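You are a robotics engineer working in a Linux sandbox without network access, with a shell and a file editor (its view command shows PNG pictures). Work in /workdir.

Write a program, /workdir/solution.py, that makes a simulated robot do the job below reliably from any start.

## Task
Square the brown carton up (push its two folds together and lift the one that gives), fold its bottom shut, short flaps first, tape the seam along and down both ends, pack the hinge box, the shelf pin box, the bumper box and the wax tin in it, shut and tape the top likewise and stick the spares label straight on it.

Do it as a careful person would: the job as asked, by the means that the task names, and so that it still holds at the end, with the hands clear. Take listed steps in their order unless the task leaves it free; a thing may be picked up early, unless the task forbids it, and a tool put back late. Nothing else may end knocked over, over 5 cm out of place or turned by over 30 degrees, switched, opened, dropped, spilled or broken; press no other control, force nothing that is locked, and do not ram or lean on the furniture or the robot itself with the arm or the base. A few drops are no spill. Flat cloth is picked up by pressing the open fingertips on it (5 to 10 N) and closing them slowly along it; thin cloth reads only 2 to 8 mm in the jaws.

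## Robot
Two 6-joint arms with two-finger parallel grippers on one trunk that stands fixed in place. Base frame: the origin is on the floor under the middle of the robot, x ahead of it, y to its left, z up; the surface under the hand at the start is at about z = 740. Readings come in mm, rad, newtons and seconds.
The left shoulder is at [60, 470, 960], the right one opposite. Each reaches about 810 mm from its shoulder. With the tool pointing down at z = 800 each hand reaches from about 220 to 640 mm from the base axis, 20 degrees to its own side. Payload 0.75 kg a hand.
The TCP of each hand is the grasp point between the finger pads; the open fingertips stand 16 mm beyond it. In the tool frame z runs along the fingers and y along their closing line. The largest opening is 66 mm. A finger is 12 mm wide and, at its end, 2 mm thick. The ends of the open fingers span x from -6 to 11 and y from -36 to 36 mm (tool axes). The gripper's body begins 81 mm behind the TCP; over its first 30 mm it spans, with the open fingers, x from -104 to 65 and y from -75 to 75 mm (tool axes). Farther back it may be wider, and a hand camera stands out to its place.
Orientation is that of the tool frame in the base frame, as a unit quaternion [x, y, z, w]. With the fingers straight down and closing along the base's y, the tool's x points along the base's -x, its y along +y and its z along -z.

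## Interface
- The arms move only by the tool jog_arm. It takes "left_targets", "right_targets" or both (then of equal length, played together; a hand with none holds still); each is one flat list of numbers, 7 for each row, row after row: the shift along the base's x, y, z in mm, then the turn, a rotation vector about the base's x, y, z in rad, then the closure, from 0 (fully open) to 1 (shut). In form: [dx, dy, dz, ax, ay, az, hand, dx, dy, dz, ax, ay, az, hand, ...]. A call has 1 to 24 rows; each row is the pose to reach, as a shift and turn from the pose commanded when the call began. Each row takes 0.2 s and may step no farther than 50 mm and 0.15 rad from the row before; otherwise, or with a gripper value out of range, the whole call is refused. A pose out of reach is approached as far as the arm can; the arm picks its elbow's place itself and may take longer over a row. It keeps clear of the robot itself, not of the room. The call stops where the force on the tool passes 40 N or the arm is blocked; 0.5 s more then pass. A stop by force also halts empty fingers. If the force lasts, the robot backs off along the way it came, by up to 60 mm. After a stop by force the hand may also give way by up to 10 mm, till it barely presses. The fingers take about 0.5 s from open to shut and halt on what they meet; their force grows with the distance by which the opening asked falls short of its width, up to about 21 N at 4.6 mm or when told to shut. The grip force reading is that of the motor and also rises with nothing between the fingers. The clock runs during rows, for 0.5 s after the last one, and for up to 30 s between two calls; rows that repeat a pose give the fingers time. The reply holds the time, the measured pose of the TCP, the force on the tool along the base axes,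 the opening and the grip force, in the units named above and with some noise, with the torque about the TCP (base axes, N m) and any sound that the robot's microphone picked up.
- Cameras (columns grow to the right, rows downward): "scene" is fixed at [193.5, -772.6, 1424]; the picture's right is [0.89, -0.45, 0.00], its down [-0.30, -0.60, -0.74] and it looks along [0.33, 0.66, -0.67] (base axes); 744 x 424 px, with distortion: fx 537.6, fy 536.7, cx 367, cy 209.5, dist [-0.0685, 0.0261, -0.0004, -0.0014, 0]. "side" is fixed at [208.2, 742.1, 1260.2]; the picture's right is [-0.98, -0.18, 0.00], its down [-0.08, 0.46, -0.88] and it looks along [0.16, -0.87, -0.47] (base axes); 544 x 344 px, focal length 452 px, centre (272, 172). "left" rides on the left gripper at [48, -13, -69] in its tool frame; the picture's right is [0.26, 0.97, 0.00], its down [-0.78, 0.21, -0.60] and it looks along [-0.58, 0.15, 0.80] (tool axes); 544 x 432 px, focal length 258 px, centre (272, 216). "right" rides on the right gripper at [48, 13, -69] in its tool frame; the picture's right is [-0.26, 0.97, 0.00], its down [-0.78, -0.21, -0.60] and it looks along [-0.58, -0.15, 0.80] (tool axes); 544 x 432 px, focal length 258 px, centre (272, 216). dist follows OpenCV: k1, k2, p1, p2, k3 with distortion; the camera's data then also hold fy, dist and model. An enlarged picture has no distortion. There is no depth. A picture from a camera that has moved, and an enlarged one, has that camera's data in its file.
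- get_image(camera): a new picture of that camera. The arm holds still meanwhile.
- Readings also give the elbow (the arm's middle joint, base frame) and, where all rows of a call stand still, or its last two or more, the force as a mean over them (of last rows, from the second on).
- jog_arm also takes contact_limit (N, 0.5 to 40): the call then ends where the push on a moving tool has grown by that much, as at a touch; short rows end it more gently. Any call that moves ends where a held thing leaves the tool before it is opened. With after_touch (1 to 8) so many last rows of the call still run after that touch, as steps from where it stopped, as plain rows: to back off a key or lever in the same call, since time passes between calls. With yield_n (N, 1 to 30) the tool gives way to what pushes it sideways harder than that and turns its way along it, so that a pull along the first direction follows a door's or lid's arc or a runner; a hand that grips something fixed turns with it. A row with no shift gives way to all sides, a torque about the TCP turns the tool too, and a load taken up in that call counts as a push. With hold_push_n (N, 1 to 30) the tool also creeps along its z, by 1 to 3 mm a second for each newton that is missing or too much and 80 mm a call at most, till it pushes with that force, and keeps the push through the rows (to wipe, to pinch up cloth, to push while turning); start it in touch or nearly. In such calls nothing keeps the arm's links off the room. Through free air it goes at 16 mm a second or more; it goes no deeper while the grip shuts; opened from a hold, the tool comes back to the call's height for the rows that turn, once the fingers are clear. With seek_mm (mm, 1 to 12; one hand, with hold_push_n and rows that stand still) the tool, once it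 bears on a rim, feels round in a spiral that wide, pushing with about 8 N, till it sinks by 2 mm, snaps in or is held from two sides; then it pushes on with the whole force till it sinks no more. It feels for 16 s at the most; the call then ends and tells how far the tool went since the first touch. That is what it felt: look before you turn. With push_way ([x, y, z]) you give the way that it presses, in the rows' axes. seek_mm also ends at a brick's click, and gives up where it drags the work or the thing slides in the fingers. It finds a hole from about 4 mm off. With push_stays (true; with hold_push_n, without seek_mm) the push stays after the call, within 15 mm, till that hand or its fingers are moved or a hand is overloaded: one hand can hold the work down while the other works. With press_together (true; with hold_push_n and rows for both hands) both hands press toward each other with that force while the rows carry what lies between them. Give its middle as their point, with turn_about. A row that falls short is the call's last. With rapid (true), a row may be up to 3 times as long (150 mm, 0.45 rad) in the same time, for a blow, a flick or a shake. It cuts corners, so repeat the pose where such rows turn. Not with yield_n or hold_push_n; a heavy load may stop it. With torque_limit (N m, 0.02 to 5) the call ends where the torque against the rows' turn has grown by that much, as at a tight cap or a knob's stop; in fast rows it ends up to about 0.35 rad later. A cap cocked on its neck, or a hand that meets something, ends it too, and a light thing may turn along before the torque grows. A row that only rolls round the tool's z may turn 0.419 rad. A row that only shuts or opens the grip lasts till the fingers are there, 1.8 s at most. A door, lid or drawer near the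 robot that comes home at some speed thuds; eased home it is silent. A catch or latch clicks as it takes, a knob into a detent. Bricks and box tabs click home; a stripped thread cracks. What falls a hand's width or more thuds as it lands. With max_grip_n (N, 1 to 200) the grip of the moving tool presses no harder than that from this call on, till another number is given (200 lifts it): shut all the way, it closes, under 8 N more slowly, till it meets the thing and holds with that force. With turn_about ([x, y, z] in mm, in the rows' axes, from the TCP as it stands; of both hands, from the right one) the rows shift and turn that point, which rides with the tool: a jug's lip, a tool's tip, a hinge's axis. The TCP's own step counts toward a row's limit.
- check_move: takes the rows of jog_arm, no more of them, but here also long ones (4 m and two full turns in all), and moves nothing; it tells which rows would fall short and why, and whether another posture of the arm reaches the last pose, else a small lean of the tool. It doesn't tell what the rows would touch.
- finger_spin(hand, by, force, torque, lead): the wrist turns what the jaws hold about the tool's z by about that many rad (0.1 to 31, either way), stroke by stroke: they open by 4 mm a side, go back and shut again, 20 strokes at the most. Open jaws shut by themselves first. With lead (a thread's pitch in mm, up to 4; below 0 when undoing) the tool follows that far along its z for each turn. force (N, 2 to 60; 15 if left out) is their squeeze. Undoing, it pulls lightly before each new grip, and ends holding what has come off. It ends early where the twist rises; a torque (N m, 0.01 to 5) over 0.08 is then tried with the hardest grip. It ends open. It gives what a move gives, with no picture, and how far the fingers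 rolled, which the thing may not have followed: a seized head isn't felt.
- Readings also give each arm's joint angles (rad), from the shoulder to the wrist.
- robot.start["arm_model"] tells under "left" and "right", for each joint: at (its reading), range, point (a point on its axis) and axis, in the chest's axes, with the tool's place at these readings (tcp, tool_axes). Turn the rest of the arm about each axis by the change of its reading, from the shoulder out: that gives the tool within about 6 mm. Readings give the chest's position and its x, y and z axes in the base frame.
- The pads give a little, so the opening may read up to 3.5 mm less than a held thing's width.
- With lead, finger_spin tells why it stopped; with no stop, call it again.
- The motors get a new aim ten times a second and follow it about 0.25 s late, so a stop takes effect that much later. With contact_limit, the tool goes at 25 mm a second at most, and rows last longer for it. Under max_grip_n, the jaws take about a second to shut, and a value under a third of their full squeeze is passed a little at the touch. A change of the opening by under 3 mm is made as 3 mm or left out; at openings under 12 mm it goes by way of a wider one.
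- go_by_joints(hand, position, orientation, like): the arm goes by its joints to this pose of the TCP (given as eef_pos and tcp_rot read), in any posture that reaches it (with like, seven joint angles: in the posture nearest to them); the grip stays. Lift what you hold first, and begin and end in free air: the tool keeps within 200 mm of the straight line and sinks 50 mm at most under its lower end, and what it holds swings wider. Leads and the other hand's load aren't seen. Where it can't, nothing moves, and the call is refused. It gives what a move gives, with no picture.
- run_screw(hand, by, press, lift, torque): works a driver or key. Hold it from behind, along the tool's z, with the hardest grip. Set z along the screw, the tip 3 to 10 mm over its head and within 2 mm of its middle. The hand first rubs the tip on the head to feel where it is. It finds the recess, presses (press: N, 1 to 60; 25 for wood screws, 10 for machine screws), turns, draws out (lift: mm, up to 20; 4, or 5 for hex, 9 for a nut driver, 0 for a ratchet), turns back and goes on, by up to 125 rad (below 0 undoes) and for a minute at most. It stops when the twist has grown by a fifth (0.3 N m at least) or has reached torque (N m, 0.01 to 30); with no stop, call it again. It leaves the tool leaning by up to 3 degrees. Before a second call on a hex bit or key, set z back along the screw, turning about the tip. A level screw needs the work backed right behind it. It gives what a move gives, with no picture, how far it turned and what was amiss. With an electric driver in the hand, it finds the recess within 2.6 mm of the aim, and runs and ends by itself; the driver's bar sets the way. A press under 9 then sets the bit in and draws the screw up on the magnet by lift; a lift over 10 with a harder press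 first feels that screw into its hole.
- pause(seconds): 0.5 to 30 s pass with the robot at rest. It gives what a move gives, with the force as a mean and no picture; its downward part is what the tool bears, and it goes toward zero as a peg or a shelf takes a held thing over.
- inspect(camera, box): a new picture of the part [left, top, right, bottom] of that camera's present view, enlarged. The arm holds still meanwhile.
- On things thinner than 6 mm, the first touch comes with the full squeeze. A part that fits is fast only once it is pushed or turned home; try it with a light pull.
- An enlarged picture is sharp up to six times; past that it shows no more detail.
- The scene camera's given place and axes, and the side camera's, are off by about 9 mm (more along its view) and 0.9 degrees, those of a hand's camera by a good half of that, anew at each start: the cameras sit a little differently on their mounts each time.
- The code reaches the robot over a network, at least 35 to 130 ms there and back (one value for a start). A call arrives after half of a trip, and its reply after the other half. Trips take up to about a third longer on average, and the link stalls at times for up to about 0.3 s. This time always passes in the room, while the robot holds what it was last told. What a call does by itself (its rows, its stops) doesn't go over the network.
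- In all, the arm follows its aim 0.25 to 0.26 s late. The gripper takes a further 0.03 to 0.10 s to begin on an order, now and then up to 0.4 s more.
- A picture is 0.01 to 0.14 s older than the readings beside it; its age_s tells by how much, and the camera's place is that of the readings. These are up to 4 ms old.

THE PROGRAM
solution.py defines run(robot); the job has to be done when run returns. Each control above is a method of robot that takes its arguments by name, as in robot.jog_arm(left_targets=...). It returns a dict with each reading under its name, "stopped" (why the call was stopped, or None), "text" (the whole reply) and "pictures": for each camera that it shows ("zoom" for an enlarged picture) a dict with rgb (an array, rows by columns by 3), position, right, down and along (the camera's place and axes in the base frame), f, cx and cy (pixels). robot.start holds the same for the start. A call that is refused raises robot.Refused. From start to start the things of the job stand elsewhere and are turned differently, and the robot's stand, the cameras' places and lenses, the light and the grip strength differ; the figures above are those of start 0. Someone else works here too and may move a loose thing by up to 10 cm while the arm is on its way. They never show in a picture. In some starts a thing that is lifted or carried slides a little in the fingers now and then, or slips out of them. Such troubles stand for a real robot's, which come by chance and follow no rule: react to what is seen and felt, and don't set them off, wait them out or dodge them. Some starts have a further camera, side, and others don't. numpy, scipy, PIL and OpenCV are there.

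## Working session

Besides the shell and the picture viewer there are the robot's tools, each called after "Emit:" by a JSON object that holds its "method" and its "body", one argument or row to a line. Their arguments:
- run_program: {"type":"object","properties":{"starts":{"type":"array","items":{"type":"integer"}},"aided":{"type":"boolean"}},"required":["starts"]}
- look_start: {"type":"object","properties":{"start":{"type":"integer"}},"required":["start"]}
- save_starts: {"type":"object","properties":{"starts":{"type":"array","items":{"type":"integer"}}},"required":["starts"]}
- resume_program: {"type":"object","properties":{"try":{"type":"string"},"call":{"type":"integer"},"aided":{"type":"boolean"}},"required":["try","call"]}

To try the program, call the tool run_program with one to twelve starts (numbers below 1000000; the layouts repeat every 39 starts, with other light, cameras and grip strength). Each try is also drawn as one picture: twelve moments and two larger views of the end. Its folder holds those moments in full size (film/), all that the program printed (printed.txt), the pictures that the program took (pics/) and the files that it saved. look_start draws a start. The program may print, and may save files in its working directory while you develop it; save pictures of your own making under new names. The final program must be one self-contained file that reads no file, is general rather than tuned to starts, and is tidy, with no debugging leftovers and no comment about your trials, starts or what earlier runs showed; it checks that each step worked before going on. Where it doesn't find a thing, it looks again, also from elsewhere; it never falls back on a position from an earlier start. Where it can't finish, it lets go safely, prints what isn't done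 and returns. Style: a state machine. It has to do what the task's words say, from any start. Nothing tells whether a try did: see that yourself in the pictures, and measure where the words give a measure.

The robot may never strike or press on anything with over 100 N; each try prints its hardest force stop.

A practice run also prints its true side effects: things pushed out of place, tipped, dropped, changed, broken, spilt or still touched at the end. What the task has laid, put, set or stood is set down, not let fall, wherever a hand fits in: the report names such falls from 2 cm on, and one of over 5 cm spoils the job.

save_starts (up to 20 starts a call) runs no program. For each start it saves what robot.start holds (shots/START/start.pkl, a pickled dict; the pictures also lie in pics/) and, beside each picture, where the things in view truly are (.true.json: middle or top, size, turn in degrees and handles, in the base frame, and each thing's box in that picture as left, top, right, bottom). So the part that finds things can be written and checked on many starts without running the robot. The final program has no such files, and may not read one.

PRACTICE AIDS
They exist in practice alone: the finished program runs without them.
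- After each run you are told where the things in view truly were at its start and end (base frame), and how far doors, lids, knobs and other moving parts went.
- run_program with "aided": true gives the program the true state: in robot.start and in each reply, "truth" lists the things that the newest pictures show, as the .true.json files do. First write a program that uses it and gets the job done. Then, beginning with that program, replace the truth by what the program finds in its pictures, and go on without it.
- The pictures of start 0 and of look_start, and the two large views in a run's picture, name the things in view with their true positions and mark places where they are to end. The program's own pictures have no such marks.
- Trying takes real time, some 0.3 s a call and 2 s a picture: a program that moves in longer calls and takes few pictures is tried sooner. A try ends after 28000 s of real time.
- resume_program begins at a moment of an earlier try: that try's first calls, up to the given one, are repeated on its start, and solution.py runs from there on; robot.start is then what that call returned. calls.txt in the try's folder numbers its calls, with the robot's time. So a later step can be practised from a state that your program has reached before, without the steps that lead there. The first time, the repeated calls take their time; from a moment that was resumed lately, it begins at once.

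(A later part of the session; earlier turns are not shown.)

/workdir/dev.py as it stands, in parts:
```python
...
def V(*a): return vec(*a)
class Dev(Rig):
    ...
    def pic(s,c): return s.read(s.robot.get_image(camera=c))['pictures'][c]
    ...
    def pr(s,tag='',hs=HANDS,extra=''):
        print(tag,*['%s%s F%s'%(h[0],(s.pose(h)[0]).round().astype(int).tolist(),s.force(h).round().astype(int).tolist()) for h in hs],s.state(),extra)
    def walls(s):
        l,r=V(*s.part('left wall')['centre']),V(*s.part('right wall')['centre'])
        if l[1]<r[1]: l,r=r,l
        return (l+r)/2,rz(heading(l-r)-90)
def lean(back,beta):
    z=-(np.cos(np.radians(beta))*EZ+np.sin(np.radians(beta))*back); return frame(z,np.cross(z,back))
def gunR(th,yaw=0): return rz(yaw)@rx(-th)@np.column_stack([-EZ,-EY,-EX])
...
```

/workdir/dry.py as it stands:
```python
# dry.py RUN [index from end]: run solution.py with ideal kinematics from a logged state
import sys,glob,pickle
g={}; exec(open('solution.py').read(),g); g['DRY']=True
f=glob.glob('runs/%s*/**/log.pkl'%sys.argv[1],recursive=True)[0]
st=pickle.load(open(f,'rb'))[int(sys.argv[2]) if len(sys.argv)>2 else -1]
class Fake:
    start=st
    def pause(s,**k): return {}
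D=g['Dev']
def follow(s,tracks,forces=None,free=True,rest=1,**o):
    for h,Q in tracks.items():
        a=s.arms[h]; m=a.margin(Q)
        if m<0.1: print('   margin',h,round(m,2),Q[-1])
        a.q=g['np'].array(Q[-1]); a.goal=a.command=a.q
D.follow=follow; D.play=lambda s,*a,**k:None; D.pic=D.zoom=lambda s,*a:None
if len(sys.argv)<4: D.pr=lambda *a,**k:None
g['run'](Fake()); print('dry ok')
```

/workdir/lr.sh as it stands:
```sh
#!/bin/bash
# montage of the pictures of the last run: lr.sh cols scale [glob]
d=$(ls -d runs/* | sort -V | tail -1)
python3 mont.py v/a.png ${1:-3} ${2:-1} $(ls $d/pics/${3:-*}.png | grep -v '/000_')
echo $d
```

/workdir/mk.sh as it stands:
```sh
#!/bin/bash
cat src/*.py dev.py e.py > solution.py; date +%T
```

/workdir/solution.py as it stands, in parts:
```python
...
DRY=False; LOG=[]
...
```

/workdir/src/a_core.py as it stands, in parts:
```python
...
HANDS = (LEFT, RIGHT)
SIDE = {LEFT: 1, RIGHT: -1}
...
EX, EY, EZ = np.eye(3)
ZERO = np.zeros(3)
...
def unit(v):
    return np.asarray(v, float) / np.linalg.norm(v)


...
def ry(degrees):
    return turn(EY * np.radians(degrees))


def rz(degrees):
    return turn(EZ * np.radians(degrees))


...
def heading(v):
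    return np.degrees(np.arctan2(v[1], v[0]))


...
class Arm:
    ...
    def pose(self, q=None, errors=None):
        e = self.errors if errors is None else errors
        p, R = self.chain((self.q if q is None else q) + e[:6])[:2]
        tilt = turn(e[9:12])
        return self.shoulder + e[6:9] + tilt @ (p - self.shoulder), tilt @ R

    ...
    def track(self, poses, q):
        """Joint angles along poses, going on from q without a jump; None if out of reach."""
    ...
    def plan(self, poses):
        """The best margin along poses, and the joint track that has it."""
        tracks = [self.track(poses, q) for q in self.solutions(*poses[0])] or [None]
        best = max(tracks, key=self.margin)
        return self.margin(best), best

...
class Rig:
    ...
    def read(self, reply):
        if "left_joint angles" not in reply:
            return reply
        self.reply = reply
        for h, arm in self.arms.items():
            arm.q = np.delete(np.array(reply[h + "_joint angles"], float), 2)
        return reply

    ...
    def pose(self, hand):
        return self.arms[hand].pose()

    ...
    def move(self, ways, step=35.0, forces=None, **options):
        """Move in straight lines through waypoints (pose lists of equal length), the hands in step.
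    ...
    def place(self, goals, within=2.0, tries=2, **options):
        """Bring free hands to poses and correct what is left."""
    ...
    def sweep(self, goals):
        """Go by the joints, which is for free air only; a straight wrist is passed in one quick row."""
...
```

View /workdir/start0/pics/000_scene.png

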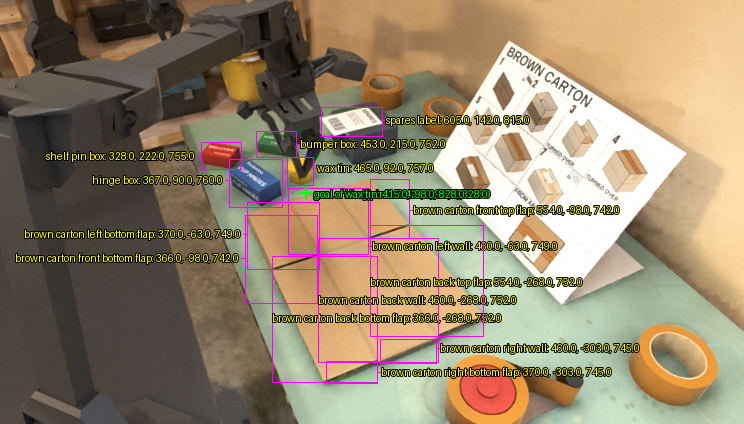

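```bash
cd /workdir && cat > e.py <<'EOF'
def run(robot):
    b=Dev(robot,(0,0))
    c=V(353,-111,928.5); S=V(375,-120,928.5)
    RL=lean(rz(-6)@EY,50)
    piv=lambda c,up=0:(c+V(0,0,up)-RL@V(10,0,16),RL)
    def push(c,a,half,d,out=0,up=0):
        M=rz(a); R=lean(M@unit(V(-1,-1,0)),35)
        return c+M@V(-half-out,-d,-22+up)-R@V(-3,0,16),R
    for h in HANDS: b.arms[h].grip=1
    m,Q=b.arms[Rt].plan([push(c,a,124,60) for a in range(0,91,10)]); print(m,Q[0],Q[-1])
    b.sweep({Rt:b.arms[Rt].track([push(c,0,89,90,20,90)],Q[0])[0],L:b.arms[L].track([piv(c+V(10,0,0),60)],b.arms[L].q)[0]})
    o=V(10,0,0)
    b.place({L:piv(c+o,12),Rt:push(c,0,89,90,20)})
    b.move({L:[piv(c+o)]*2},step=5,forces={L:[ZERO,V(0,0,-4),V(0,0,-12)]}); b.pr('pivot')
    for half,d in ((89,90),(124,60)):
        if half>100:
            b.move({Rt:[(b.pose(Rt)[0]+V(0,0,60),b.pose(Rt)[1])]+[push(c,a,half,d,25,60) for a in (60,30,0)]}); b.place({Rt:push(c,0,half,d,20)})
        P=c+o
        way=[push(c,0,half,d)]+[push(P-rz(a)@o,a,half,d) for a in range(10,91,10)]
        b.move({Rt:way},step=15,forces={Rt:[ZERO]+[rz(a)@V(3,0,0) for a in range(0,91,10)]}); b.pr('pushed')
        o=rz(90)@o; c=P-o
        b.move({Rt:[push(c,90,half,d,20)]},step=10); b.pr('back'); print(c,b.walls()[0])
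    b.move({L:[piv(c+o)]+[piv(c+o,60)]},step=8,forces={L:[V(0,0,-12),ZERO,ZERO]})
    b.move({Rt:[(b.pose(Rt)[0]+V(0,-30,90),b.pose(Rt)[1])]})
    b.pic('scene'); c,Y=b.walls(); print(c,heading(Y[:,0]))
    # roll
    def grasp(h,c,phi,out):
        M=Y@ry(phi); back=V(0,SIDE[h],0); R=M@ry(-45)@lean(back,60)
        return c+M@(back*(124+out))-R@V(2,0,16),R
    G={}
    for h in HANDS:
        m,Q=b.arms[h].plan([grasp(h,c,a,0) for a in range(0,91,10)]); print(h,round(m,2),Q[0],Q[-1]); b.arms[h].grip=0
        p,R=grasp(h,c,0,30); G[h]=b.arms[h].track([(p+V(0,0,90),R)],Q[0])[0]
    b.sweep(G); b.place({h:grasp(h,c,0,15) for h in HANDS})
    F=lambda f,up=0:{h:[Y@V(0,-SIDE[h]*k,up) for k in f] for h in HANDS}
    b.move({h:[grasp(h,c,0,0)]*4 for h in HANDS},step=6,forces=F([0,0,3,6,9])); b.pr('in')
    E=V(440,-150,0)
    def centre(phi,lift):
        k=phi/90; t=np.radians(phi); p=c+(E-c)*k; p[2]=740+89*np.sin(t)+136*np.cos(t)+lift; return p
    for phis in ((0,10,20),(30,45),(60,75),(90,)):
        b.move({h:[grasp(h,centre(a,12),a,0) for a in phis] for h in HANDS},step=15,forces=F([9]*(len(phis)+1),.6)); b.pr(phis[-1])
    b.move({h:[grasp(h,centre(90,-2),90,0)] for h in HANDS},step=6,forces=F([9,9])); b.pr('down')
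    b.move({h:[grasp(h,centre(90,-2),90,o) for o in (0,0,0,0,3,8,25)] for h in HANDS},step=6,forces=F([9,6.5,4,2,0,0,0,0])); b.pr('out')
    b.move({h:[(b.pose(h)[0]+V(0,SIDE[h]*30,120),b.pose(h)[1])] for h in HANDS})
    b.pic('scene'); print(b.walls())
EOF
./mk.sh; python3 dry.py 067
```

```text
09:20:27
0.22748205992927736 [ 1.2 -0.2  2.5 -0.6  0.4  0.9] [ 0.3  0.5  1.5  0.6  1.5 -2.2]
[ 363.  -121.   928.5] [ 353. -111.  876.]
[ 373.  -111.   928.5] [ 353. -111.  876.]
[ 353. -111.  876.] 0.0
left 0.49 [ 0.9  0.4  2.1 -0.4 -0.7 -0.7] [ 0.6  0.7  1.6 -1.6 -1.2  1.7]
right 0.4 [ 0.2  0.2  2.6 -1.  -1.  -0.6] [ 0.1  0.5  2.  -1.9 -1.4  1.5]
(array([ 353., -111.,  876.]), array([[1., 0., 0.],
       [0., 1., 0.],
       [0., 0., 1.]]))
dry ok
```

Emit:
{"method": "resume_program", "body": {
  "try": "067_start0",
  "call": 141,
  "aided": true
}}

```text
start 0: the program crashed; ended at 295 s after 15 calls; force stops 0; side effects: none; picture: runs/073_start0/film.png
truly, at the start (base frame, mm): brown carton middle [460.0, -98.0, 742.0], turned -90.0 degrees; hinge box middle [367.0, 90.0, 760.0], turned -70.0 degrees; brown carton inside top [415.0, -98.0, 828.0], turned -90.0 degrees; shelf pin box middle [328.0, 222.0, 755.0], turned 138.0 degrees; bumper box middle [453.0, 215.0, 752.0], turned 140.0 degrees; wax tin middle [465.0, 92.0, 757.0], turned -99.0 degrees; spares label middle [605.0, 142.0, 815.0], turned -90.0 degrees; brown carton back bottom flap middle [366.0, -268.0, 752.0], turned to 0.0 degrees (shut 90.0, open 0.0); brown carton front bottom flap middle [366.0, -98.0, 742.0], turned to 0.0 degrees (shut 90.0, open 0.0); brown carton back wall middle [460.0, -268.0, 752.0], turned to 178.0 degrees (shut 90.0, open 0.0); brown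 carton left bottom flap middle [370.0, -63.0, 749.0], turned to 0.0 degrees (shut 90.0, open 0.0); brown carton right bottom flap middle [370.0, -303.0, 745.0], turned to -0.0 degrees (shut 90.0, open 0.0); brown carton left wall middle [460.0, -63.0, 749.0], turned to 2.0 degrees (shut 90.0, open 0.0); brown carton right wall middle [460.0, -303.0, 745.0], turned to 2.0 degrees (shut 90.0, open 0.0); brown carton back top flap middle [554.0, -268.0, 752.0], turned to 0.0 degrees (shut 90.0, open 0.0); brown carton front top flap middle [554.0, -98.0, 742.0], turned to 0.0 degrees (shut 90.0, open 0.0)
truly, at the end (base frame, mm): brown carton middle [384.0, -124.0, 876.0], turned -48.0 degrees; hinge box middle [351.0, 92.0, 760.0], turned -79.0 degrees; brown carton inside top [449.0, -66.0, 921.0], turned -48.0 degrees; shelf pin box middle [328.0, 222.0, 755.0], turned 138.0 degrees; bumper box middle [453.0, 215.0, 752.0], turned 140.0 degrees; wax tin middle [465.0, 92.0, 757.0], turned -99.0 degrees; spares label middle [605.0, 142.0, 815.0], turned -90.0 degrees; brown carton front bottom flap middle [416.0, -95.0, 927.0], turned to 90.4 degrees (shut 90.0, open 0.0); brown carton left bottom flap middle [395.0, -4.0, 922.0], turned to 91.3 degrees (shut 90.0, open 0.0); brown carton back bottom flap middle [477.0, -32.0, 927.0], turned to 90.3 degrees (shut 90.0, open 0.0); brown carton right bottom flap middle [498.0, -123.0, 918.0], turned to 96.8 degrees (shut 90.0, open 0.0); brown carton left wall middle [365.0, 27.0, 876.0], turned to 91.9 degrees (shut 90.0, open 0.0); brown carton right wall middle [528.0, -154.0, 876.0], turned to 91.9 degrees (shut 90.0, open 0.0); brown carton back wall middle [509.0, -3.0, 876.0], turned to 88.1 degrees (shut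 90.0, open 0.0); brown carton front top flap middle [383.0, -124.0, 783.0], turned to -2.0 degrees (shut 90.0, open 0.0); brown carton left top flap middle [366.0, 27.0, 787.0], turned to 1.6 degrees (shut 90.0, open 0.0)
truly, parts that move: brown carton back bottom flap turns from 90 (shut) to 0 (open) degrees: 0 at the start, 0 to 90.3 on the way, 90.3 at the end; brown carton front bottom flap turns from 90 (shut) to 0 (open) degrees: 0 at the start, 0 to 90.4 on the way, 90.4 at the end; brown carton back wall turns from 90 (shut) to 0 (open) degrees: 178 at the start, 88.1 to 178 on the way, 88.1 at the end; brown carton left bottom flap turns from 90 (shut) to 0 (open) degrees: 0 at the start, 0 to 91.7 on the way, 91.3 at the end; brown carton right bottom flap turns from 90 (shut) to 0 (open) degrees: -0 at the start, -0 to 96.8 on the way, 96.8 at the end; brown carton left wall turns from 90 (shut) to 0 (open) degrees: 2 at the start, 2 to 91.9 on the way, 91.9 at the end; brown carton right wall turns from 90 (shut) to 0 (open) degrees: 2 at the start, 2 to 91.9 on the way, 91.9 at the end; brown carton back top flap turns from 90 (shut) to 0 (open) degrees: 0 at the start, 0 to 0.2 on the way, 0.2 at the end
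0.22748205992927736 [ 1.2 -0.2  2.5 -0.6  0.4  0.9] [ 0.3  0.5  1.5  0.6  1.5 -2.2]
pivot l[364, -105, 947] F[0, -1, 10] r[236, -211, 915] F[-1, 0, 1] C[266, -114, 876] y-90 t90 bBf=90 fBf=90 ftf=2 lBf=92 lw=92 rBf=97 
pushed l[369, -102, 944] F[0, 1, 8] r[458, -213, 922] F[-10, -5, 1] C[385, -123, 876] y-48 t90 bBf=90 fBf=90 ftf=-3 lBf=92 lw=92 rBf=97 
back l[369, -102, 944] F[1, 0, 9] r[463, -241, 917] F[9, 3, -1] C[385, -123, 876] y-48 t90 bBf=90 fBf=90 ftf=-3 lBf=92 lw=92 rBf=97 
[ 363.  -121.   928.5] [448.  -62.5 876. ]
pushed l[368, -103, 944] F[-1, 2, 9] r[437, -236, 920] F[-7, -2, 0] C[385, -123, 876] y-48 t90 bBf=90 fBf=90 ftf=-3 lBf=91 lw=92 rBf=97 
back l[368, -102, 944] F[-1, 1, 7] r[440, -265, 916] F[8, 3, -2] C[385, -123, 876] y-48 t90 bBf=90 fBf=90 ftf=-3 lBf=91 lw=92 rBf=97 
[ 373.  -111.   928.5] [447.5 -62.5 876. ]
[446.5 -63.5 876. ] 42.00469671239725
left 0.32 [ 1.2  0.5  2.   1.2 -0.9 -1.5] [ 0.8  0.4  2.1 -0.5 -0.7  1.1]
Traceback (most recent call last):
  File "solution.py", line 413, in run
    m,Q=b.arms[h].plan([grasp(h,c,a,0) for a in range(0,91,10)]); print(h,round(m,2),Q[0],Q[-1]); b.arms[h].grip=0
                                                                                     ~^^^
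TypeError: 'NoneType' object is not subscriptable
```

```bash
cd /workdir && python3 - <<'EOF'
s=open('e.py').read()
i=s.index('    # roll')
head='''def run(robot):
    b=Dev(robot,(0,0))
    c=V(353,-111,928.5); S=V(370,-130,928.5)
    RR={L:lean(rz(-4)@EY,50),Rt:lean(rz(8)@-EY,50)}
    def push(h,c,a,half,d,out=0,up=0):
        M=rz(a); s=SIDE[h]; R=RR[h]
        return c+M@V(-s*(half+out+np.interp(a,[-45,0],[0,8])),s*d,-22+up)-R@V(-3,0,16),R
    for h in HANDS: b.arms[h].grip=1
    for half,d in ((89,90),(124,60)):
        if half<100:
            G={}
            for h in HANDS:
                m,Q=b.arms[h].plan([push(h,c,-a,124,60) for a in range(0,91,10)]); print(m,Q[0],Q[-1])
                G[h]=b.arms[h].track([push(h,c,0,half,d,20,90)],Q[0])[0]
            b.sweep(G)
        else:
            b.move({h:[(b.pose(h)[0]+V(0,0,60),RR[h]),push(h,c,0,half,d,20,60)] for h in HANDS})
        b.place({h:push(h,c,0,half,d,18) for h in HANDS})
        b.move({h:[push(h,c+(S-c)*a/90,-a,half,d) for a in range(0,91,10)] for h in HANDS},step=12); b.pr('pushed'); print(b.walls()[0])
        c=S
        b.move({h:[push(h,c,-90,half,d,20)] for h in HANDS},step=10); b.pr('back')
    b.move({h:[(b.pose(h)[0]+V(0,SIDE[h]*30,90),b.pose(h)[1])] for h in HANDS})
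    b.pic('scene'); c,Y=b.walls(); print(c,heading(Y[:,0]))
'''
open('e.py','w').write(head+s[i:])
EOF
./mk.sh; python3 dry.py 067
```

```text
09:22:16
0.32409366717170107 [ 1.1  0.3  1.9 -1.8 -0.4  1.4] [ 0.7  0.5  1.6 -2.  -0.8  1.4]
0.6080400760294795 [ 0.3  0.5  1.5  1.   1.2 -1.9] [ 0.2 -0.   2.4  1.2  1.  -2.2]
[ 353. -111.  876.]
[ 353. -111.  876.]
[ 353. -111.  876.] 0.0
left 0.49 [ 0.9  0.4  2.1 -0.4 -0.7 -0.7] [ 0.6  0.7  1.6 -1.6 -1.2  1.7]
right 0.4 [ 0.2  0.2  2.6 -1.  -1.  -0.6] [ 0.1  0.5  2.  -1.9 -1.4  1.5]
(array([ 353., -111.,  876.]), array([[1., 0., 0.],
       [0., 1., 0.],
       [0., 0., 1.]]))
dry ok
```

Emit:
{"method": "resume_program", "body": {
  "try": "067_start0",
  "call": 141,
  "aided": true
}}

```text
start 0: the program ran to its end; ended at 324 s after 30 calls; force stops 0; side effects: none; picture: runs/074_start0/film.png
truly, at the start (base frame, mm): brown carton middle [460.0, -98.0, 742.0], turned -90.0 degrees; hinge box middle [367.0, 90.0, 760.0], turned -70.0 degrees; brown carton inside top [415.0, -98.0, 828.0], turned -90.0 degrees; shelf pin box middle [328.0, 222.0, 755.0], turned 138.0 degrees; bumper box middle [453.0, 215.0, 752.0], turned 140.0 degrees; wax tin middle [465.0, 92.0, 757.0], turned -99.0 degrees; spares label middle [605.0, 142.0, 815.0], turned -90.0 degrees; brown carton back bottom flap middle [366.0, -268.0, 752.0], turned to 0.0 degrees (shut 90.0, open 0.0); brown carton front bottom flap middle [366.0, -98.0, 742.0], turned to 0.0 degrees (shut 90.0, open 0.0); brown carton back wall middle [460.0, -268.0, 752.0], turned to 178.0 degrees (shut 90.0, open 0.0); brown carton left bottom flap middle [370.0, -63.0, 749.0], turned to 0.0 degrees (shut 90.0, open 0.0); brown carton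 right bottom flap middle [370.0, -303.0, 745.0], turned to -0.0 degrees (shut 90.0, open 0.0); brown carton left wall middle [460.0, -63.0, 749.0], turned to 2.0 degrees (shut 90.0, open 0.0); brown carton right wall middle [460.0, -303.0, 745.0], turned to 2.0 degrees (shut 90.0, open 0.0); brown carton back top flap middle [554.0, -268.0, 752.0], turned to 0.0 degrees (shut 90.0, open 0.0); brown carton front top flap middle [554.0, -98.0, 742.0], turned to 0.0 degrees (shut 90.0, open 0.0)
truly, at the end (base frame, mm): brown carton middle [466.0, -154.0, 876.0], turned 85.0 degrees; hinge box middle [356.0, 86.0, 760.0], turned -80.0 degrees; brown carton inside top [379.0, -146.0, 921.0], turned 85.0 degrees; shelf pin box middle [328.0, 222.0, 755.0], turned 138.0 degrees; bumper box middle [453.0, 215.0, 752.0], turned 140.0 degrees; wax tin middle [465.0, 92.0, 757.0], turned -99.0 degrees; spares label middle [605.0, 142.0, 815.0], turned -90.0 degrees; brown carton right wall middle [389.0, -28.0, 876.0], turned to 91.9 degrees (shut 90.0, open 0.0); brown carton left wall middle [369.0, -271.0, 876.0], turned to 91.9 degrees (shut 90.0, open 0.0); brown carton left bottom flap middle [371.0, -228.0, 922.0], turned to 91.0 degrees (shut 90.0, open 0.0); brown carton front bottom flap middle [423.0, -150.0, 927.0], turned to 90.4 degrees (shut 90.0, open 0.0); brown carton left top flap middle [369.0, -271.0, 787.0], turned to -0.1 degrees (shut 90.0, open 0.0); brown carton back bottom flap middle [335.0, -149.0, 927.0], turned to 90.3 degrees (shut 90.0, open 0.0); brown carton back wall middle [292.0, -145.0, 876.0], turned to 88.1 degrees (shut 90.0, open 0.0); brown carton front top flap middle [466.0, -154.0, 783.0], turned to 0.1 degrees (shut 90.0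, open 0.0); red tape gun middle [478.0, -529.0, 769.0], turned 9.0 degrees
truly, parts that move: brown carton back bottom flap turns from 90 (shut) to 0 (open) degrees: 0 at the start, 0 to 90.3 on the way, 90.3 at the end; brown carton front bottom flap turns from 90 (shut) to 0 (open) degrees: 0 at the start, 0 to 90.4 on the way, 90.4 at the end; brown carton back wall turns from 90 (shut) to 0 (open) degrees: 178 at the start, 88 to 178 on the way, 88.1 at the end; brown carton left bottom flap turns from 90 (shut) to 0 (open) degrees: 0 at the start, 0 to 91.7 on the way, 91 at the end; brown carton right bottom flap turns from 90 (shut) to 0 (open) degrees: -0 at the start, -0 to 96.8 on the way, 96.7 at the end; brown carton left wall turns from 90 (shut) to 0 (open) degrees: 2 at the start, 2 to 92 on the way, 91.9 at the end; brown carton right wall turns from 90 (shut) to 0 (open) degrees: 2 at the start, 2 to 92 on the way, 91.9 at the end; brown carton back top flap turns from 90 (shut) to 0 (open) degrees: 0 at the start, 0 to 0.3 on the way, 0.3 at the end
0.32409366717170107 [ 1.1  0.3  1.9 -1.8 -0.4  1.4] [ 0.7  0.5  1.6 -2.  -0.8  1.4]
0.6080400760294795 [ 0.3  0.5  1.5  1.   1.2 -1.9] [ 0.2 -0.   2.4  1.2  1.  -2.2]
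pushed l[460, -26, 918] F[-8, 6, -1] r[283, -234, 913] F[4, 0, -2] C[378, -44, 876] y-180 t90 bBf=90 fBf=90 lBf=92 lw=92 rBf=97 
[ 381.  -130.5  876. ]
back l[462, -8, 908] F[7, -6, -2] r[280, -252, 915] F[4, 2, -2] C[378, -44, 876] y-180 t90 bBf=90 fBf=90 lBf=92 lw=92 rBf=97 
pushed l[432, 10, 915] F[-6, 5, 1] r[312, -268, 911] F[6, -1, -2] C[445, -129, 876] y89 t90 bBf=90 fBf=90 lBf=91 lw=92 rBf=97 
[ 358.5 -130.   876. ]
back l[431, 28, 911] F[6, -6, -2] r[312, -288, 915] F[4, 1, -2] C[445, -129, 876] y89 t90 bBf=90 fBf=90 lBf=91 lw=92 rBf=97 
[ 358.5 -130.   876. ] -1.173929544392621
left 0.47 [ 0.9  0.5  2.1 -0.4 -0.7 -0.6] [ 0.6  0.7  1.5 -1.7 -1.2  1.7]
right 0.39 [ 0.1  0.2  2.6 -1.1 -1.  -0.6] [ 0.1  0.5  2.  -2.  -1.4  1.5]
in l[356, 9, 883] F[-1, 14, 4] r[351, -268, 883] F[-2, -14, 1] C[446, -133, 876] y86 t90 bBf=90 fBf=90 lBf=91 lw=92 
20 l[374, 5, 915] F[-3, 13, -1] r[368, -271, 918] F[-1, -11, -4] C[449, -137, 876] y86 t90 bBf=90 fBf=90 lBf=91 lw=92 
45 l[404, 0, 921] F[-6, 18, 1] r[399, -277, 929] F[-5, -12, 8] C[465, -140, 876] y87 t88 bBf=90 fBf=90 ftf=8 lBf=91 lw=92 
75 l[435, -7, 884] F[-8, 17, 2] r[429, -285, 882] F[-6, -11, 2] C[466, -148, 876] y86 t90 bBf=90 fBf=90 lBf=91 lw=92 
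90 l[451, -11, 851] F[-8, 18, 3] r[442, -288, 849] F[-4, -13, 3] C[465, -152, 876] y86 t90 bBf=90 fBf=90 lBf=91 lw=92 
down l[454, -11, 842] F[2, 12, 2] r[441, -288, 835] F[-5, -13, 3] C[465, -153, 876] y85 t90 bBf=90 fBf=90 lBf=91 lw=92 
out l[450, 11, 833] F[9, -7, -6] r[446, -313, 837] F[-2, 1, 2] C[466, -154, 876] y85 t90 bBf=90 fBf=90 lBf=91 lw=92 
(array([ 379. , -149.5,  876. ]), array([[ 1. ,  0.1,  0. ],
       [-0.1,  1. ,  0. ],
       [ 0. ,  0. ,  1. ]]))
```

```bash
cd /workdir && cat > e.py <<'EOF'
def run(robot):
    b=Dev(robot,(0,0))
    c=V(353,-111,876); Y=rz(0)
    def grasp(h,beta,out,up=0,roll=0):
        back=V(0,SIDE[h],0); R=Y@lean(back,beta)@rz(roll)
        return c+Y@(back*(124+out))+V(0,0,up)-R@V(2,0,16),R
    F=lambda f,up=0:{h:[Y@V(0,-SIDE[h]*k,up) for k in f] for h in HANDS}
    first=True
    for beta,g in ((90,0),(90,1),(75,0),(60,0),(100,0)):
        for h in HANDS: b.arms[h].grip=g
        if first:
            G={}
            for h in HANDS:
                m,Q=b.arms[h].plan([grasp(h,x,20) for x in (60,75,90,100)]); print(m,Q[0],Q[-1]); G[h]=b.arms[h].track([grasp(h,beta,30,40)],Q[2])[0]
            b.sweep(G); first=False
        b.place({h:grasp(h,beta,12) for h in HANDS})
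        b.move({h:[grasp(h,beta,0)]*4 for h in HANDS},step=6,forces=F([0,0,3,6,9])); b.pr('in %d %d'%(beta,g))
        b.move({h:[grasp(h,beta,0,25)] for h in HANDS},step=8,forces=F([9,9],.6)); b.pr('up')
        if not DRY: b.read(robot.pause(seconds=2))
        b.pr('wait')
        b.move({h:[grasp(h,beta,0,0)] for h in HANDS},step=8,forces=F([9,9]))
        b.move({h:[grasp(h,beta,o) for o in (0,0,0,0,3,8,20)] for h in HANDS},step=6,forces=F([9,6.5,4,2,0,0,0,0]))
        c,Y=b.walls()
EOF
./mk.sh; python3 dry.py 067
```

```text
09:25:12
0.18547079135730193 [ 0.7  0.4  2.   1.7  0.7 -2.3] [0.6 0.8 2.  2.3 1.5 0.2]
0.13907869734782086 [ 0.1  0.2  2.3  1.4  1.1 -2.5] [-0.   0.8  2.2  1.7  1.8  0.1]Traceback (most recent call last):
  File "/workdir/dry.py", line 17, in <module>
    g['run'](Fake()); print('dry ok')
    ~~~~~~~~^^^^^^^^
  File "<string>", line 397, in run
  File "<string>", line 284, in place
  File "<string>", line 275, in move
Failure: the left arm cannot reach [353.  40. 871.]
```

```bash
cd /workdir && sed -i 's/return frame(z,np.cross(z,back))/return frame(z,np.cross(-EZ,back))/' dev.py && sed -i 's/(60,0),(100,0))/(60,0))/; s/(60,75,90,100)/(60,75,90)/' e.py && ./mk.sh; python3 dry.py 067
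```

```text
09:25:20
0.4884118173650025 [ 0.7  0.4  2.  -1.4 -0.7  0.8] [ 0.6  0.7  2.  -0.9 -1.3  0.3]
0.2795423320670083 [ 0.1  0.2  2.3 -1.7 -1.1  0.7] [-0.   0.6  2.3 -1.5 -1.6  0.2]
dry ok
```

Emit:
{"method": "resume_program", "body": {
  "try": "067_start0",
  "call": 141,
  "aided": true
}}

```text
start 0: the program ran to its end; ended at 321 s after 31 calls; force stops 0; side effects: none; picture: runs/075_start0/film.png
truly, at the start (base frame, mm): brown carton middle [460.0, -98.0, 742.0], turned -90.0 degrees; hinge box middle [367.0, 90.0, 760.0], turned -70.0 degrees; brown carton inside top [415.0, -98.0, 828.0], turned -90.0 degrees; shelf pin box middle [328.0, 222.0, 755.0], turned 138.0 degrees; bumper box middle [453.0, 215.0, 752.0], turned 140.0 degrees; wax tin middle [465.0, 92.0, 757.0], turned -99.0 degrees; spares label middle [605.0, 142.0, 815.0], turned -90.0 degrees; brown carton back bottom flap middle [366.0, -268.0, 752.0], turned to 0.0 degrees (shut 90.0, open 0.0); brown carton front bottom flap middle [366.0, -98.0, 742.0], turned to 0.0 degrees (shut 90.0, open 0.0); brown carton back wall middle [460.0, -268.0, 752.0], turned to 178.0 degrees (shut 90.0, open 0.0); brown carton left bottom flap middle [370.0, -63.0, 749.0], turned to 0.0 degrees (shut 90.0, open 0.0); brown carton right bottom flap middle [370.0, -303.0, 745.0], turned to -0.0 degrees (shut 90.0, open 0.0); brown carton left wall middle [460.0, -63.0, 749.0], turned to 2.0 degrees (shut 90.0, open 0.0); brown carton right wall middle [460.0, -303.0, 745.0], turned to 2.0 degrees (shut 90.0, open 0.0); brown carton back top flap middle [554.0, -268.0, 752.0], turned to 0.0 degrees (shut 90.0, open 0.0); brown carton front top flap middle [554.0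, -98.0, 742.0], turned to 0.0 degrees (shut 90.0, open 0.0)
truly, at the end (base frame, mm): brown carton middle [272.0, -103.0, 876.0], turned -95.0 degrees; hinge box middle [356.0, 86.0, 760.0], turned -80.0 degrees; brown carton inside top [358.0, -111.0, 921.0], turned -95.0 degrees; shelf pin box middle [328.0, 222.0, 755.0], turned 138.0 degrees; bumper box middle [453.0, 215.0, 752.0], turned 140.0 degrees; wax tin middle [465.0, 92.0, 757.0], turned -99.0 degrees; spares label middle [605.0, 142.0, 815.0], turned -90.0 degrees; brown carton left wall middle [369.0, 13.0, 876.0], turned to 91.9 degrees (shut 90.0, open 0.0); brown carton right wall middle [348.0, -229.0, 876.0], turned to 91.9 degrees (shut 90.0, open 0.0); brown carton right bottom flap middle [350.0, -187.0, 918.0], turned to 96.7 degrees (shut 90.0, open 0.0); brown carton left bottom flap middle [367.0, -30.0, 923.0], turned to 90.9 degrees (shut 90.0, open 0.0); brown carton left top flap middle [369.0, 13.0, 787.0], turned to -0.1 degrees (shut 90.0, open 0.0); brown carton right top flap middle [347.0, -229.0, 787.0], turned to 0.0 degrees (shut 90.0, open 0.0); brown carton front bottom flap middle [315.0, -107.0, 927.0], turned to 90.4 degrees (shut 90.0, open 0.0); brown carton back bottom flap middle [402.0, -109.0, 927.0], turned to 90.2 degrees (shut 90.0, open 0.0); brown carton back wall middle [445.0, -113.0, 876.0], turned to 88.1 degrees (shut 90.0, open 0.0)
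truly, parts that move: brown carton back bottom flap turns from 90 (shut) to 0 (open) degrees: 0 at the start, 0 to 90.3 on the way, 90.2 at the end; brown carton front bottom flap turns from 90 (shut) to 0 (open) degrees: 0 at the start, 0 to 90.4 on the way, 90.4 at the end; brown carton back wall turns from 90 (shut) to 0 (open) degrees: 178 at the start, 88.1 to 178 on the way, 88.1 at the end; brown carton left bottom flap turns from 90 (shut) to 0 (open) degrees: 0 at the start, 0 to 91.7 on the way, 90.9 at the end; brown carton right bottom flap turns from 90 (shut) to 0 (open) degrees: -0 at the start, -0 to 96.8 on the way, 96.7 at the end; brown carton left wall turns from 90 (shut) to 0 (open) degrees: 2 at the start, 2 to 92 on the way, 91.9 at the end; brown carton right wall turns from 90 (shut) to 0 (open) degrees: 2 at the start, 2 to 91.9 on the way, 91.9 at the end; brown carton back top flap turns from 90 (shut) to 0 (open) degrees: 0 at the start, 0 to 0.2 on the way, 0.2 at the end
0.4884118173650025 [ 0.7  0.4  2.  -1.4 -0.7  0.8] [ 0.6  0.7  2.  -0.9 -1.3  0.3]
0.2795423320670083 [ 0.1  0.2  2.3 -1.7 -1.1  0.7] [-0.   0.6  2.3 -1.5 -1.6  0.2]
in 90 0 l[357, 30, 880] F[-1, 14, 4] r[349, -250, 877] F[-3, -12, 1] C[267, -112, 876] y-91 t90 bBf=90 fBf=90 lBf=92 lw=92 rBf=97 
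up l[354, 30, 900] F[5, 7, -6] r[348, -249, 901] F[1, -11, -6] C[266, -111, 899] y-91 t90 bBf=90 fBf=90 lBf=92 lw=92 rBf=97 
wait l[354, 30, 901] F[4, 8, -5] r[348, -249, 902] F[0, -11, -6] C[266, -111, 899] y-91 t90 bBf=90 fBf=90 lBf=92 lw=92 rBf=97 
in 90 1 l[356, 29, 878] F[-2, 15, 3] r[354, -250, 879] F[2, -12, -2] C[269, -113, 877] y-91 t90 bBf=90 fBf=90 lBf=92 lw=92 rBf=97 
up l[354, 29, 899] F[4, 7, -6] r[353, -250, 902] F[3, -11, -6] C[267, -113, 899] y-91 t90 bBf=90 fBf=90 lBf=92 lw=92 rBf=97 
wait l[354, 30, 899] F[2, 10, -6] r[353, -250, 902] F[2, -11, -6] C[267, -112, 899] y-91 t90 bBf=90 fBf=90 lBf=91 lw=92 rBf=97 
in 75 0 l[364, 31, 882] F[-1, 15, 4] r[353, -249, 882] F[-3, -13, 0] C[272, -109, 876] y-93 t90 bBf=90 fBf=90 lBf=91 lw=92 rBf=97 
up l[362, 31, 902] F[7, 7, -6] r[349, -247, 906] F[1, -10, -4] C[268, -107, 898] y-93 t90 bBf=90 fBf=90 lBf=91 lw=92 rBf=97 
wait l[362, 32, 901] F[6, 7, -5] r[349, -247, 907] F[1, -11, -4] C[268, -107, 898] y-93 t90 bBf=90 fBf=90 lBf=91 lw=92 rBf=97 
in 60 0 l[366, 30, 885] F[-1, 16, 2] r[352, -247, 884] F[-5, -14, 2] C[271, -103, 876] y-95 t90 bBf=90 fBf=90 lBf=91 lw=92 rBf=97 
up l[365, 31, 907] F[1, 12, -5] r[352, -246, 910] F[-1, -12, -5] C[272, -103, 876] y-95 t90 bBf=90 fBf=90 lBf=91 lw=92 rBf=97 
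wait l[365, 31, 907] F[1, 14, -4] r[352, -246, 910] F[0, -13, -4] C[272, -103, 876] y-95 t90 bBf=90 fBf=90 lBf=91 lw=92 rBf=97
```

```bash
cd /workdir && cat > e.py <<'EOF'
def run(robot):
    b=Dev(robot,(0,0))
    c=V(353,-111,876); Y=rz(0); E=V(385,-130,0)
    F=lambda f,up=0:{h:[Y@V(0,-SIDE[h]*k,up) for k in f] for h in HANDS}
    def height(phi):
        t=np.radians(phi); return 740+89*np.sin(t)+(136 if phi<90 else -52.5)*np.cos(t)
    for p0,mid,off in ((0,45,V(-30,0,0)),(90,170,V(-20,0,-27))):
        def grasp(h,c,phi,out):
            M=Y@ry(phi); back=V(0,SIDE[h],0); R=M@ry(-mid)@lean(back,76)
            return c+M@(off+back*(124+out))-R@V(-6,0,16),R
        def centre(phi,lift):
            p=c+(E-c)*(phi-p0)/90; p[2]=height(phi)+lift; return p
        G={}
        for h in HANDS:
            m,Q=b.arms[h].plan([grasp(h,centre(a,0),a,0) for a in range(p0,p0+91,10)]); print(h,round(m,2),Q[0],Q[-1])
            p,R=grasp(h,c,p0,30); G[h]=b.arms[h].track([(p+V(0,0,60),R)],Q[0])[0]
        if p0==0: b.sweep(G)
        b.place({h:grasp(h,c,p0,14) for h in HANDS})
        b.move({h:[grasp(h,c,p0,0)]*4 for h in HANDS},step=6,forces=F([0,0,3,6,9])); b.pr('in')
        A=range(p0,p0+91,10)
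        b.move({h:[grasp(h,centre(a,14),a,0) for a in A] for h in HANDS},step=15,forces=F([9]*(len(A)+1),.6)); b.pr(A[-1])
        a=p0+90
        b.move({h:[grasp(h,centre(a,-2),a,0)] for h in HANDS},step=6,forces=F([9,9])); b.pr('down')
        b.move({h:[grasp(h,centre(a,-2),a,o) for o in (0,0,0,0,3,8,22)] for h in HANDS},step=6,forces=F([9,6.5,4,2,0,0,0,0])); b.pr('out')
        c=centre(a,0); print(c,b.walls()[0])
    b.pic('scene'); b.pic('side')
    b.move({h:[(b.pose(h)[0]+V(0,SIDE[h]*30,120),b.pose(h)[1])] for h in HANDS})
    print(b.walls())
EOF
./mk.sh; python3 dry.py 067
```

```text
09:28:23
left 0.43 [ 0.8  0.6  2.2 -0.6 -1.1 -0.6] [ 0.6  0.8  1.7 -1.3 -1.2  1.4]
right 0.37 [ 0.1  0.4  2.5 -1.3 -1.3 -0.6] [-0.   0.7  2.1 -1.7 -1.5  1.2]
[ 385. -130.  829.] [ 353. -111.  876.]
left 0.36 [ 0.8  0.8  2.  -0.5 -1.2 -1.3] [ 0.6  0.9  1.7 -1.1 -1.1  0.7]
right 0.34 [-0.   0.7  2.4 -1.3 -1.5 -1.3] [-0.   0.7  2.  -1.6 -1.3  0.6]
[ 385.  -130.   792.5] [ 353. -111.  876.]
(array([ 353., -111.,  876.]), array([[1., 0., 0.],
       [0., 1., 0.],
       [0., 0., 1.]]))
dry ok
```

Emit:
{"method": "resume_program", "body": {
  "try": "067_start0",
  "call": 141,
  "aided": true
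}}

```text
start 0: the program ran to its end; ended at 306 s after 21 calls; force stops 0; side effects: none; picture: runs/076_start0/film.png
truly, at the start (base frame, mm): brown carton middle [460.0, -98.0, 742.0], turned -90.0 degrees; hinge box middle [367.0, 90.0, 760.0], turned -70.0 degrees; brown carton inside top [415.0, -98.0, 828.0], turned -90.0 degrees; shelf pin box middle [328.0, 222.0, 755.0], turned 138.0 degrees; bumper box middle [453.0, 215.0, 752.0], turned 140.0 degrees; wax tin middle [465.0, 92.0, 757.0], turned -99.0 degrees; spares label middle [605.0, 142.0, 815.0], turned -90.0 degrees; brown carton back bottom flap middle [366.0, -268.0, 752.0], turned to 0.0 degrees (shut 90.0, open 0.0); brown carton front bottom flap middle [366.0, -98.0, 742.0], turned to 0.0 degrees (shut 90.0, open 0.0); brown carton back wall middle [460.0, -268.0, 752.0], turned to 178.0 degrees (shut 90.0, open 0.0); brown carton left bottom flap middle [370.0, -63.0, 749.0], turned to 0.0 degrees (shut 90.0, open 0.0); brown carton right bottom flap middle [370.0, -303.0, 745.0], turned to -0.0 degrees (shut 90.0, open 0.0); brown carton left wall middle [460.0, -63.0, 749.0], turned to 2.0 degrees (shut 90.0, open 0.0); brown carton right wall middle [460.0, -303.0, 745.0], turned to 2.0 degrees (shut 90.0, open 0.0); brown carton back top flap middle [554.0, -268.0, 752.0], turned to 0.0 degrees (shut 90.0, open 0.0); brown carton front top flap middle [554.0, -98.0, 742.0], turned to 0.0 degrees (shut 90.0, open 0.0)
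truly, at the end (base frame, mm): brown carton middle [473.0, -130.0, 792.0], turned -92.0 degrees; hinge box middle [364.0, 82.0, 760.0], turned -66.0 degrees; shelf pin box middle [328.0, 222.0, 755.0], turned 138.0 degrees; bumper box middle [453.0, 215.0, 752.0], turned 140.0 degrees; spares label middle [605.0, 142.0, 815.0], turned -90.0 degrees; brown carton left top flap middle [391.0, -2.0, 882.0], turned to -0.1 degrees (shut 90.0, open 0.0); brown carton right top flap middle [381.0, -245.0, 882.0], turned to 0.0 degrees (shut 90.0, open 0.0); brown carton left wall middle [391.0, -2.0, 792.0], turned to 91.9 degrees (shut 90.0, open 0.0); brown carton right wall middle [381.0, -245.0, 792.0], turned to 91.9 degrees (shut 90.0, open 0.0); brown carton left bottom flap middle [388.0, -45.0, 746.0], turned to 91.1 degrees (shut 90.0, open 0.0); brown carton front top flap middle [472.0, -130.0, 886.0], turned to 1.5 degrees (shut 90.0, open 0.0); brown carton right bottom flap middle [385.0, -202.0, 749.0], turned to 94.3 degrees (shut 90.0, open 0.0); brown carton back top flap middle [300.0, -117.0, 886.0], turned to 0.6 degrees (shut 90.0, open 0.0); brown carton back wall middle [300.0, -117.0, 792.0], turned to 88.1 degrees (shut 90.0, open 0.0); brown carton back bottom flap middle [343.0, -119.0, 742.0], turned to 90.3 degrees (shut 90.0, open 0.0); brown carton front bottom flap middle [430.0, -128.0, 742.0], turned to 90.4 degrees (shut 90.0, open 0.0)
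truly, parts that move: brown carton back bottom flap turns from 90 (shut) to 0 (open) degrees: 0 at the start, 0 to 90.3 on the way, 90.3 at the end; brown carton front bottom flap turns from 90 (shut) to 0 (open) degrees: 0 at the start, 0 to 90.4 on the way, 90.4 at the end; brown carton back wall turns from 90 (shut) to 0 (open) degrees: 178 at the start, 88.1 to 178 on the way, 88.1 at the end; brown carton left bottom flap turns from 90 (shut) to 0 (open) degrees: 0 at the start, 0 to 91.7 on the way, 91.1 at the end; brown carton right bottom flap turns from 90 (shut) to 0 (open) degrees: -0 at the start, -0 to 96.8 on the way, 94.3 at the end; brown carton left wall turns from 90 (shut) to 0 (open) degrees: 2 at the start, 2 to 92 on the way, 91.9 at the end; brown carton right wall turns from 90 (shut) to 0 (open) degrees: 2 at the start, 2 to 91.9 on the way, 91.9 at the end; brown carton back top flap turns from 90 (shut) to 0 (open) degrees: 0 at the start, 0 to 0.6 on the way, 0.6 at the end
left 0.43 [ 0.8  0.6  2.2 -0.6 -1.1 -0.6] [ 0.6  0.8  1.7 -1.3 -1.2  1.4]
right 0.37 [ 0.1  0.4  2.5 -1.3 -1.3 -0.6] [-0.   0.7  2.1 -1.7 -1.5  1.2]
in l[324, 29, 874] F[-2, 12, 3] r[323, -251, 875] F[-3, -11, 5] C[267, -112, 876] y-91 t90 bBf=90 fBf=90 ftf=2 lBf=92 lw=92 rBf=97 
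90 l[380, 12, 869] F[-5, 13, 1] r[380, -268, 873] F[-6, -9, 3] C[379, -130, 923] y-91 t179 bBf=90 fBf=90 lBf=92 lw=92 rBf=96 
down l[383, 12, 860] F[-6, 17, 9] r[382, -269, 861] F[-5, -12, 8] C[381, -131, 915] y-91 t180 bBf=90 fBf=90 lBf=92 lw=92 rBf=96 
out l[380, 31, 853] F[5, -3, -4] r[385, -293, 857] F[-4, 1, 3] C[382, -133, 915] y-92 t180 bBf=90 fBf=90 lBf=92 lw=92 rBf=96 
[ 385. -130.  829.] [ 382.5 -130.   828.5]
left 0.36 [ 0.8  0.8  2.  -0.5 -1.2 -1.3] [ 0.6  0.9  1.7 -1.1 -1.1  0.7]
right 0.34 [-0.   0.7  2.4 -1.3 -1.5 -1.3] [-0.   0.7  2.  -1.6 -1.3  0.6]
in l[367, 15, 852] F[-3, 16, 21] r[356, -266, 847] F[1, -7, 1] C[381, -129, 916] y-92 t180 bBf=90 fBf=90 lBf=91 lw=92 rBf=96 
180 l[401, 16, 818] F[-6, 11, 5] r[402, -265, 832] F[-4, -6, 3] C[465, -128, 804] y-89 t92 bBf=90 fBf=90 lBf=91 lw=92 rBf=95 
down l[412, 16, 819] F[-3, 13, 17] r[404, -266, 816] F[-2, -5, 4] C[471, -128, 795] y-91 t90 bBf=90 fBf=90 lBf=91 lw=92 rBf=94 
out l[408, 39, 805] F[4, -5, 0] r[406, -293, 815] F[-1, 1, 0] C[473, -130, 792] y-92 t90 bBf=90 fBf=90 lBf=91 lw=92 rBf=94 
[ 385.  -130.   792.5] [ 386.  -123.5  792. ]
(array([ 386. , -123.5,  792. ]), array([[ 1.,  0.,  0.],
       [-0.,  1.,  0.],
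       [ 0.,  0.,  1.]]))
```

```bash
cd /workdir && ./lr.sh 2 1; cat mont.py; ls runs/076_start0 runs/076_start0/film
```

```text
runs/076_start0
import sys
from PIL import Image, ImageDraw
def mont(files,out,cols,scale=1.0,labels=None):
    ims=[Image.open(f).convert('RGB') for f in files]
    ims=[i.resize((int(i.width*scale),int(i.height*scale)),Image.LANCZOS) for i in ims]
    w=max(i.width for i in ims);h=max(i.height for i in ims)
    rows=(len(ims)+cols-1)//cols
    M=Image.new('RGB',(w*cols,h*rows))
    d=ImageDraw.Draw(M)
    for k,i in enumerate(ims):
        M.paste(i,((k%cols)*w,(k//cols)*h))
        t=labels[k] if labels else files[k][-28:]
        d.rectangle([(k%cols)*w,(k//cols)*h,(k%cols)*w+7*len(t),(k//cols)*h+12],fill=(0,0,0))
        d.text(((k%cols)*w+2,(k//cols)*h),t,fill=(255,255,0))
    M.save(out)
if __name__=='__main__':
    mont(sys.argv[4:],sys.argv[1],int(sys.argv[2]),float(sys.argv[3]))
runs/076_start0:
calls.txt
film
film.png
log.pkl
pics
printed.txt
solution.py

runs/076_start0/film:
00_260s.png
01_260s.png
02_275s.png
03_275s.png
04_275s.png
05_292s.png
06_292s.png
07_305s.png
08_305s.png
09_305s.png
10_306s.png
11_306s.png
```

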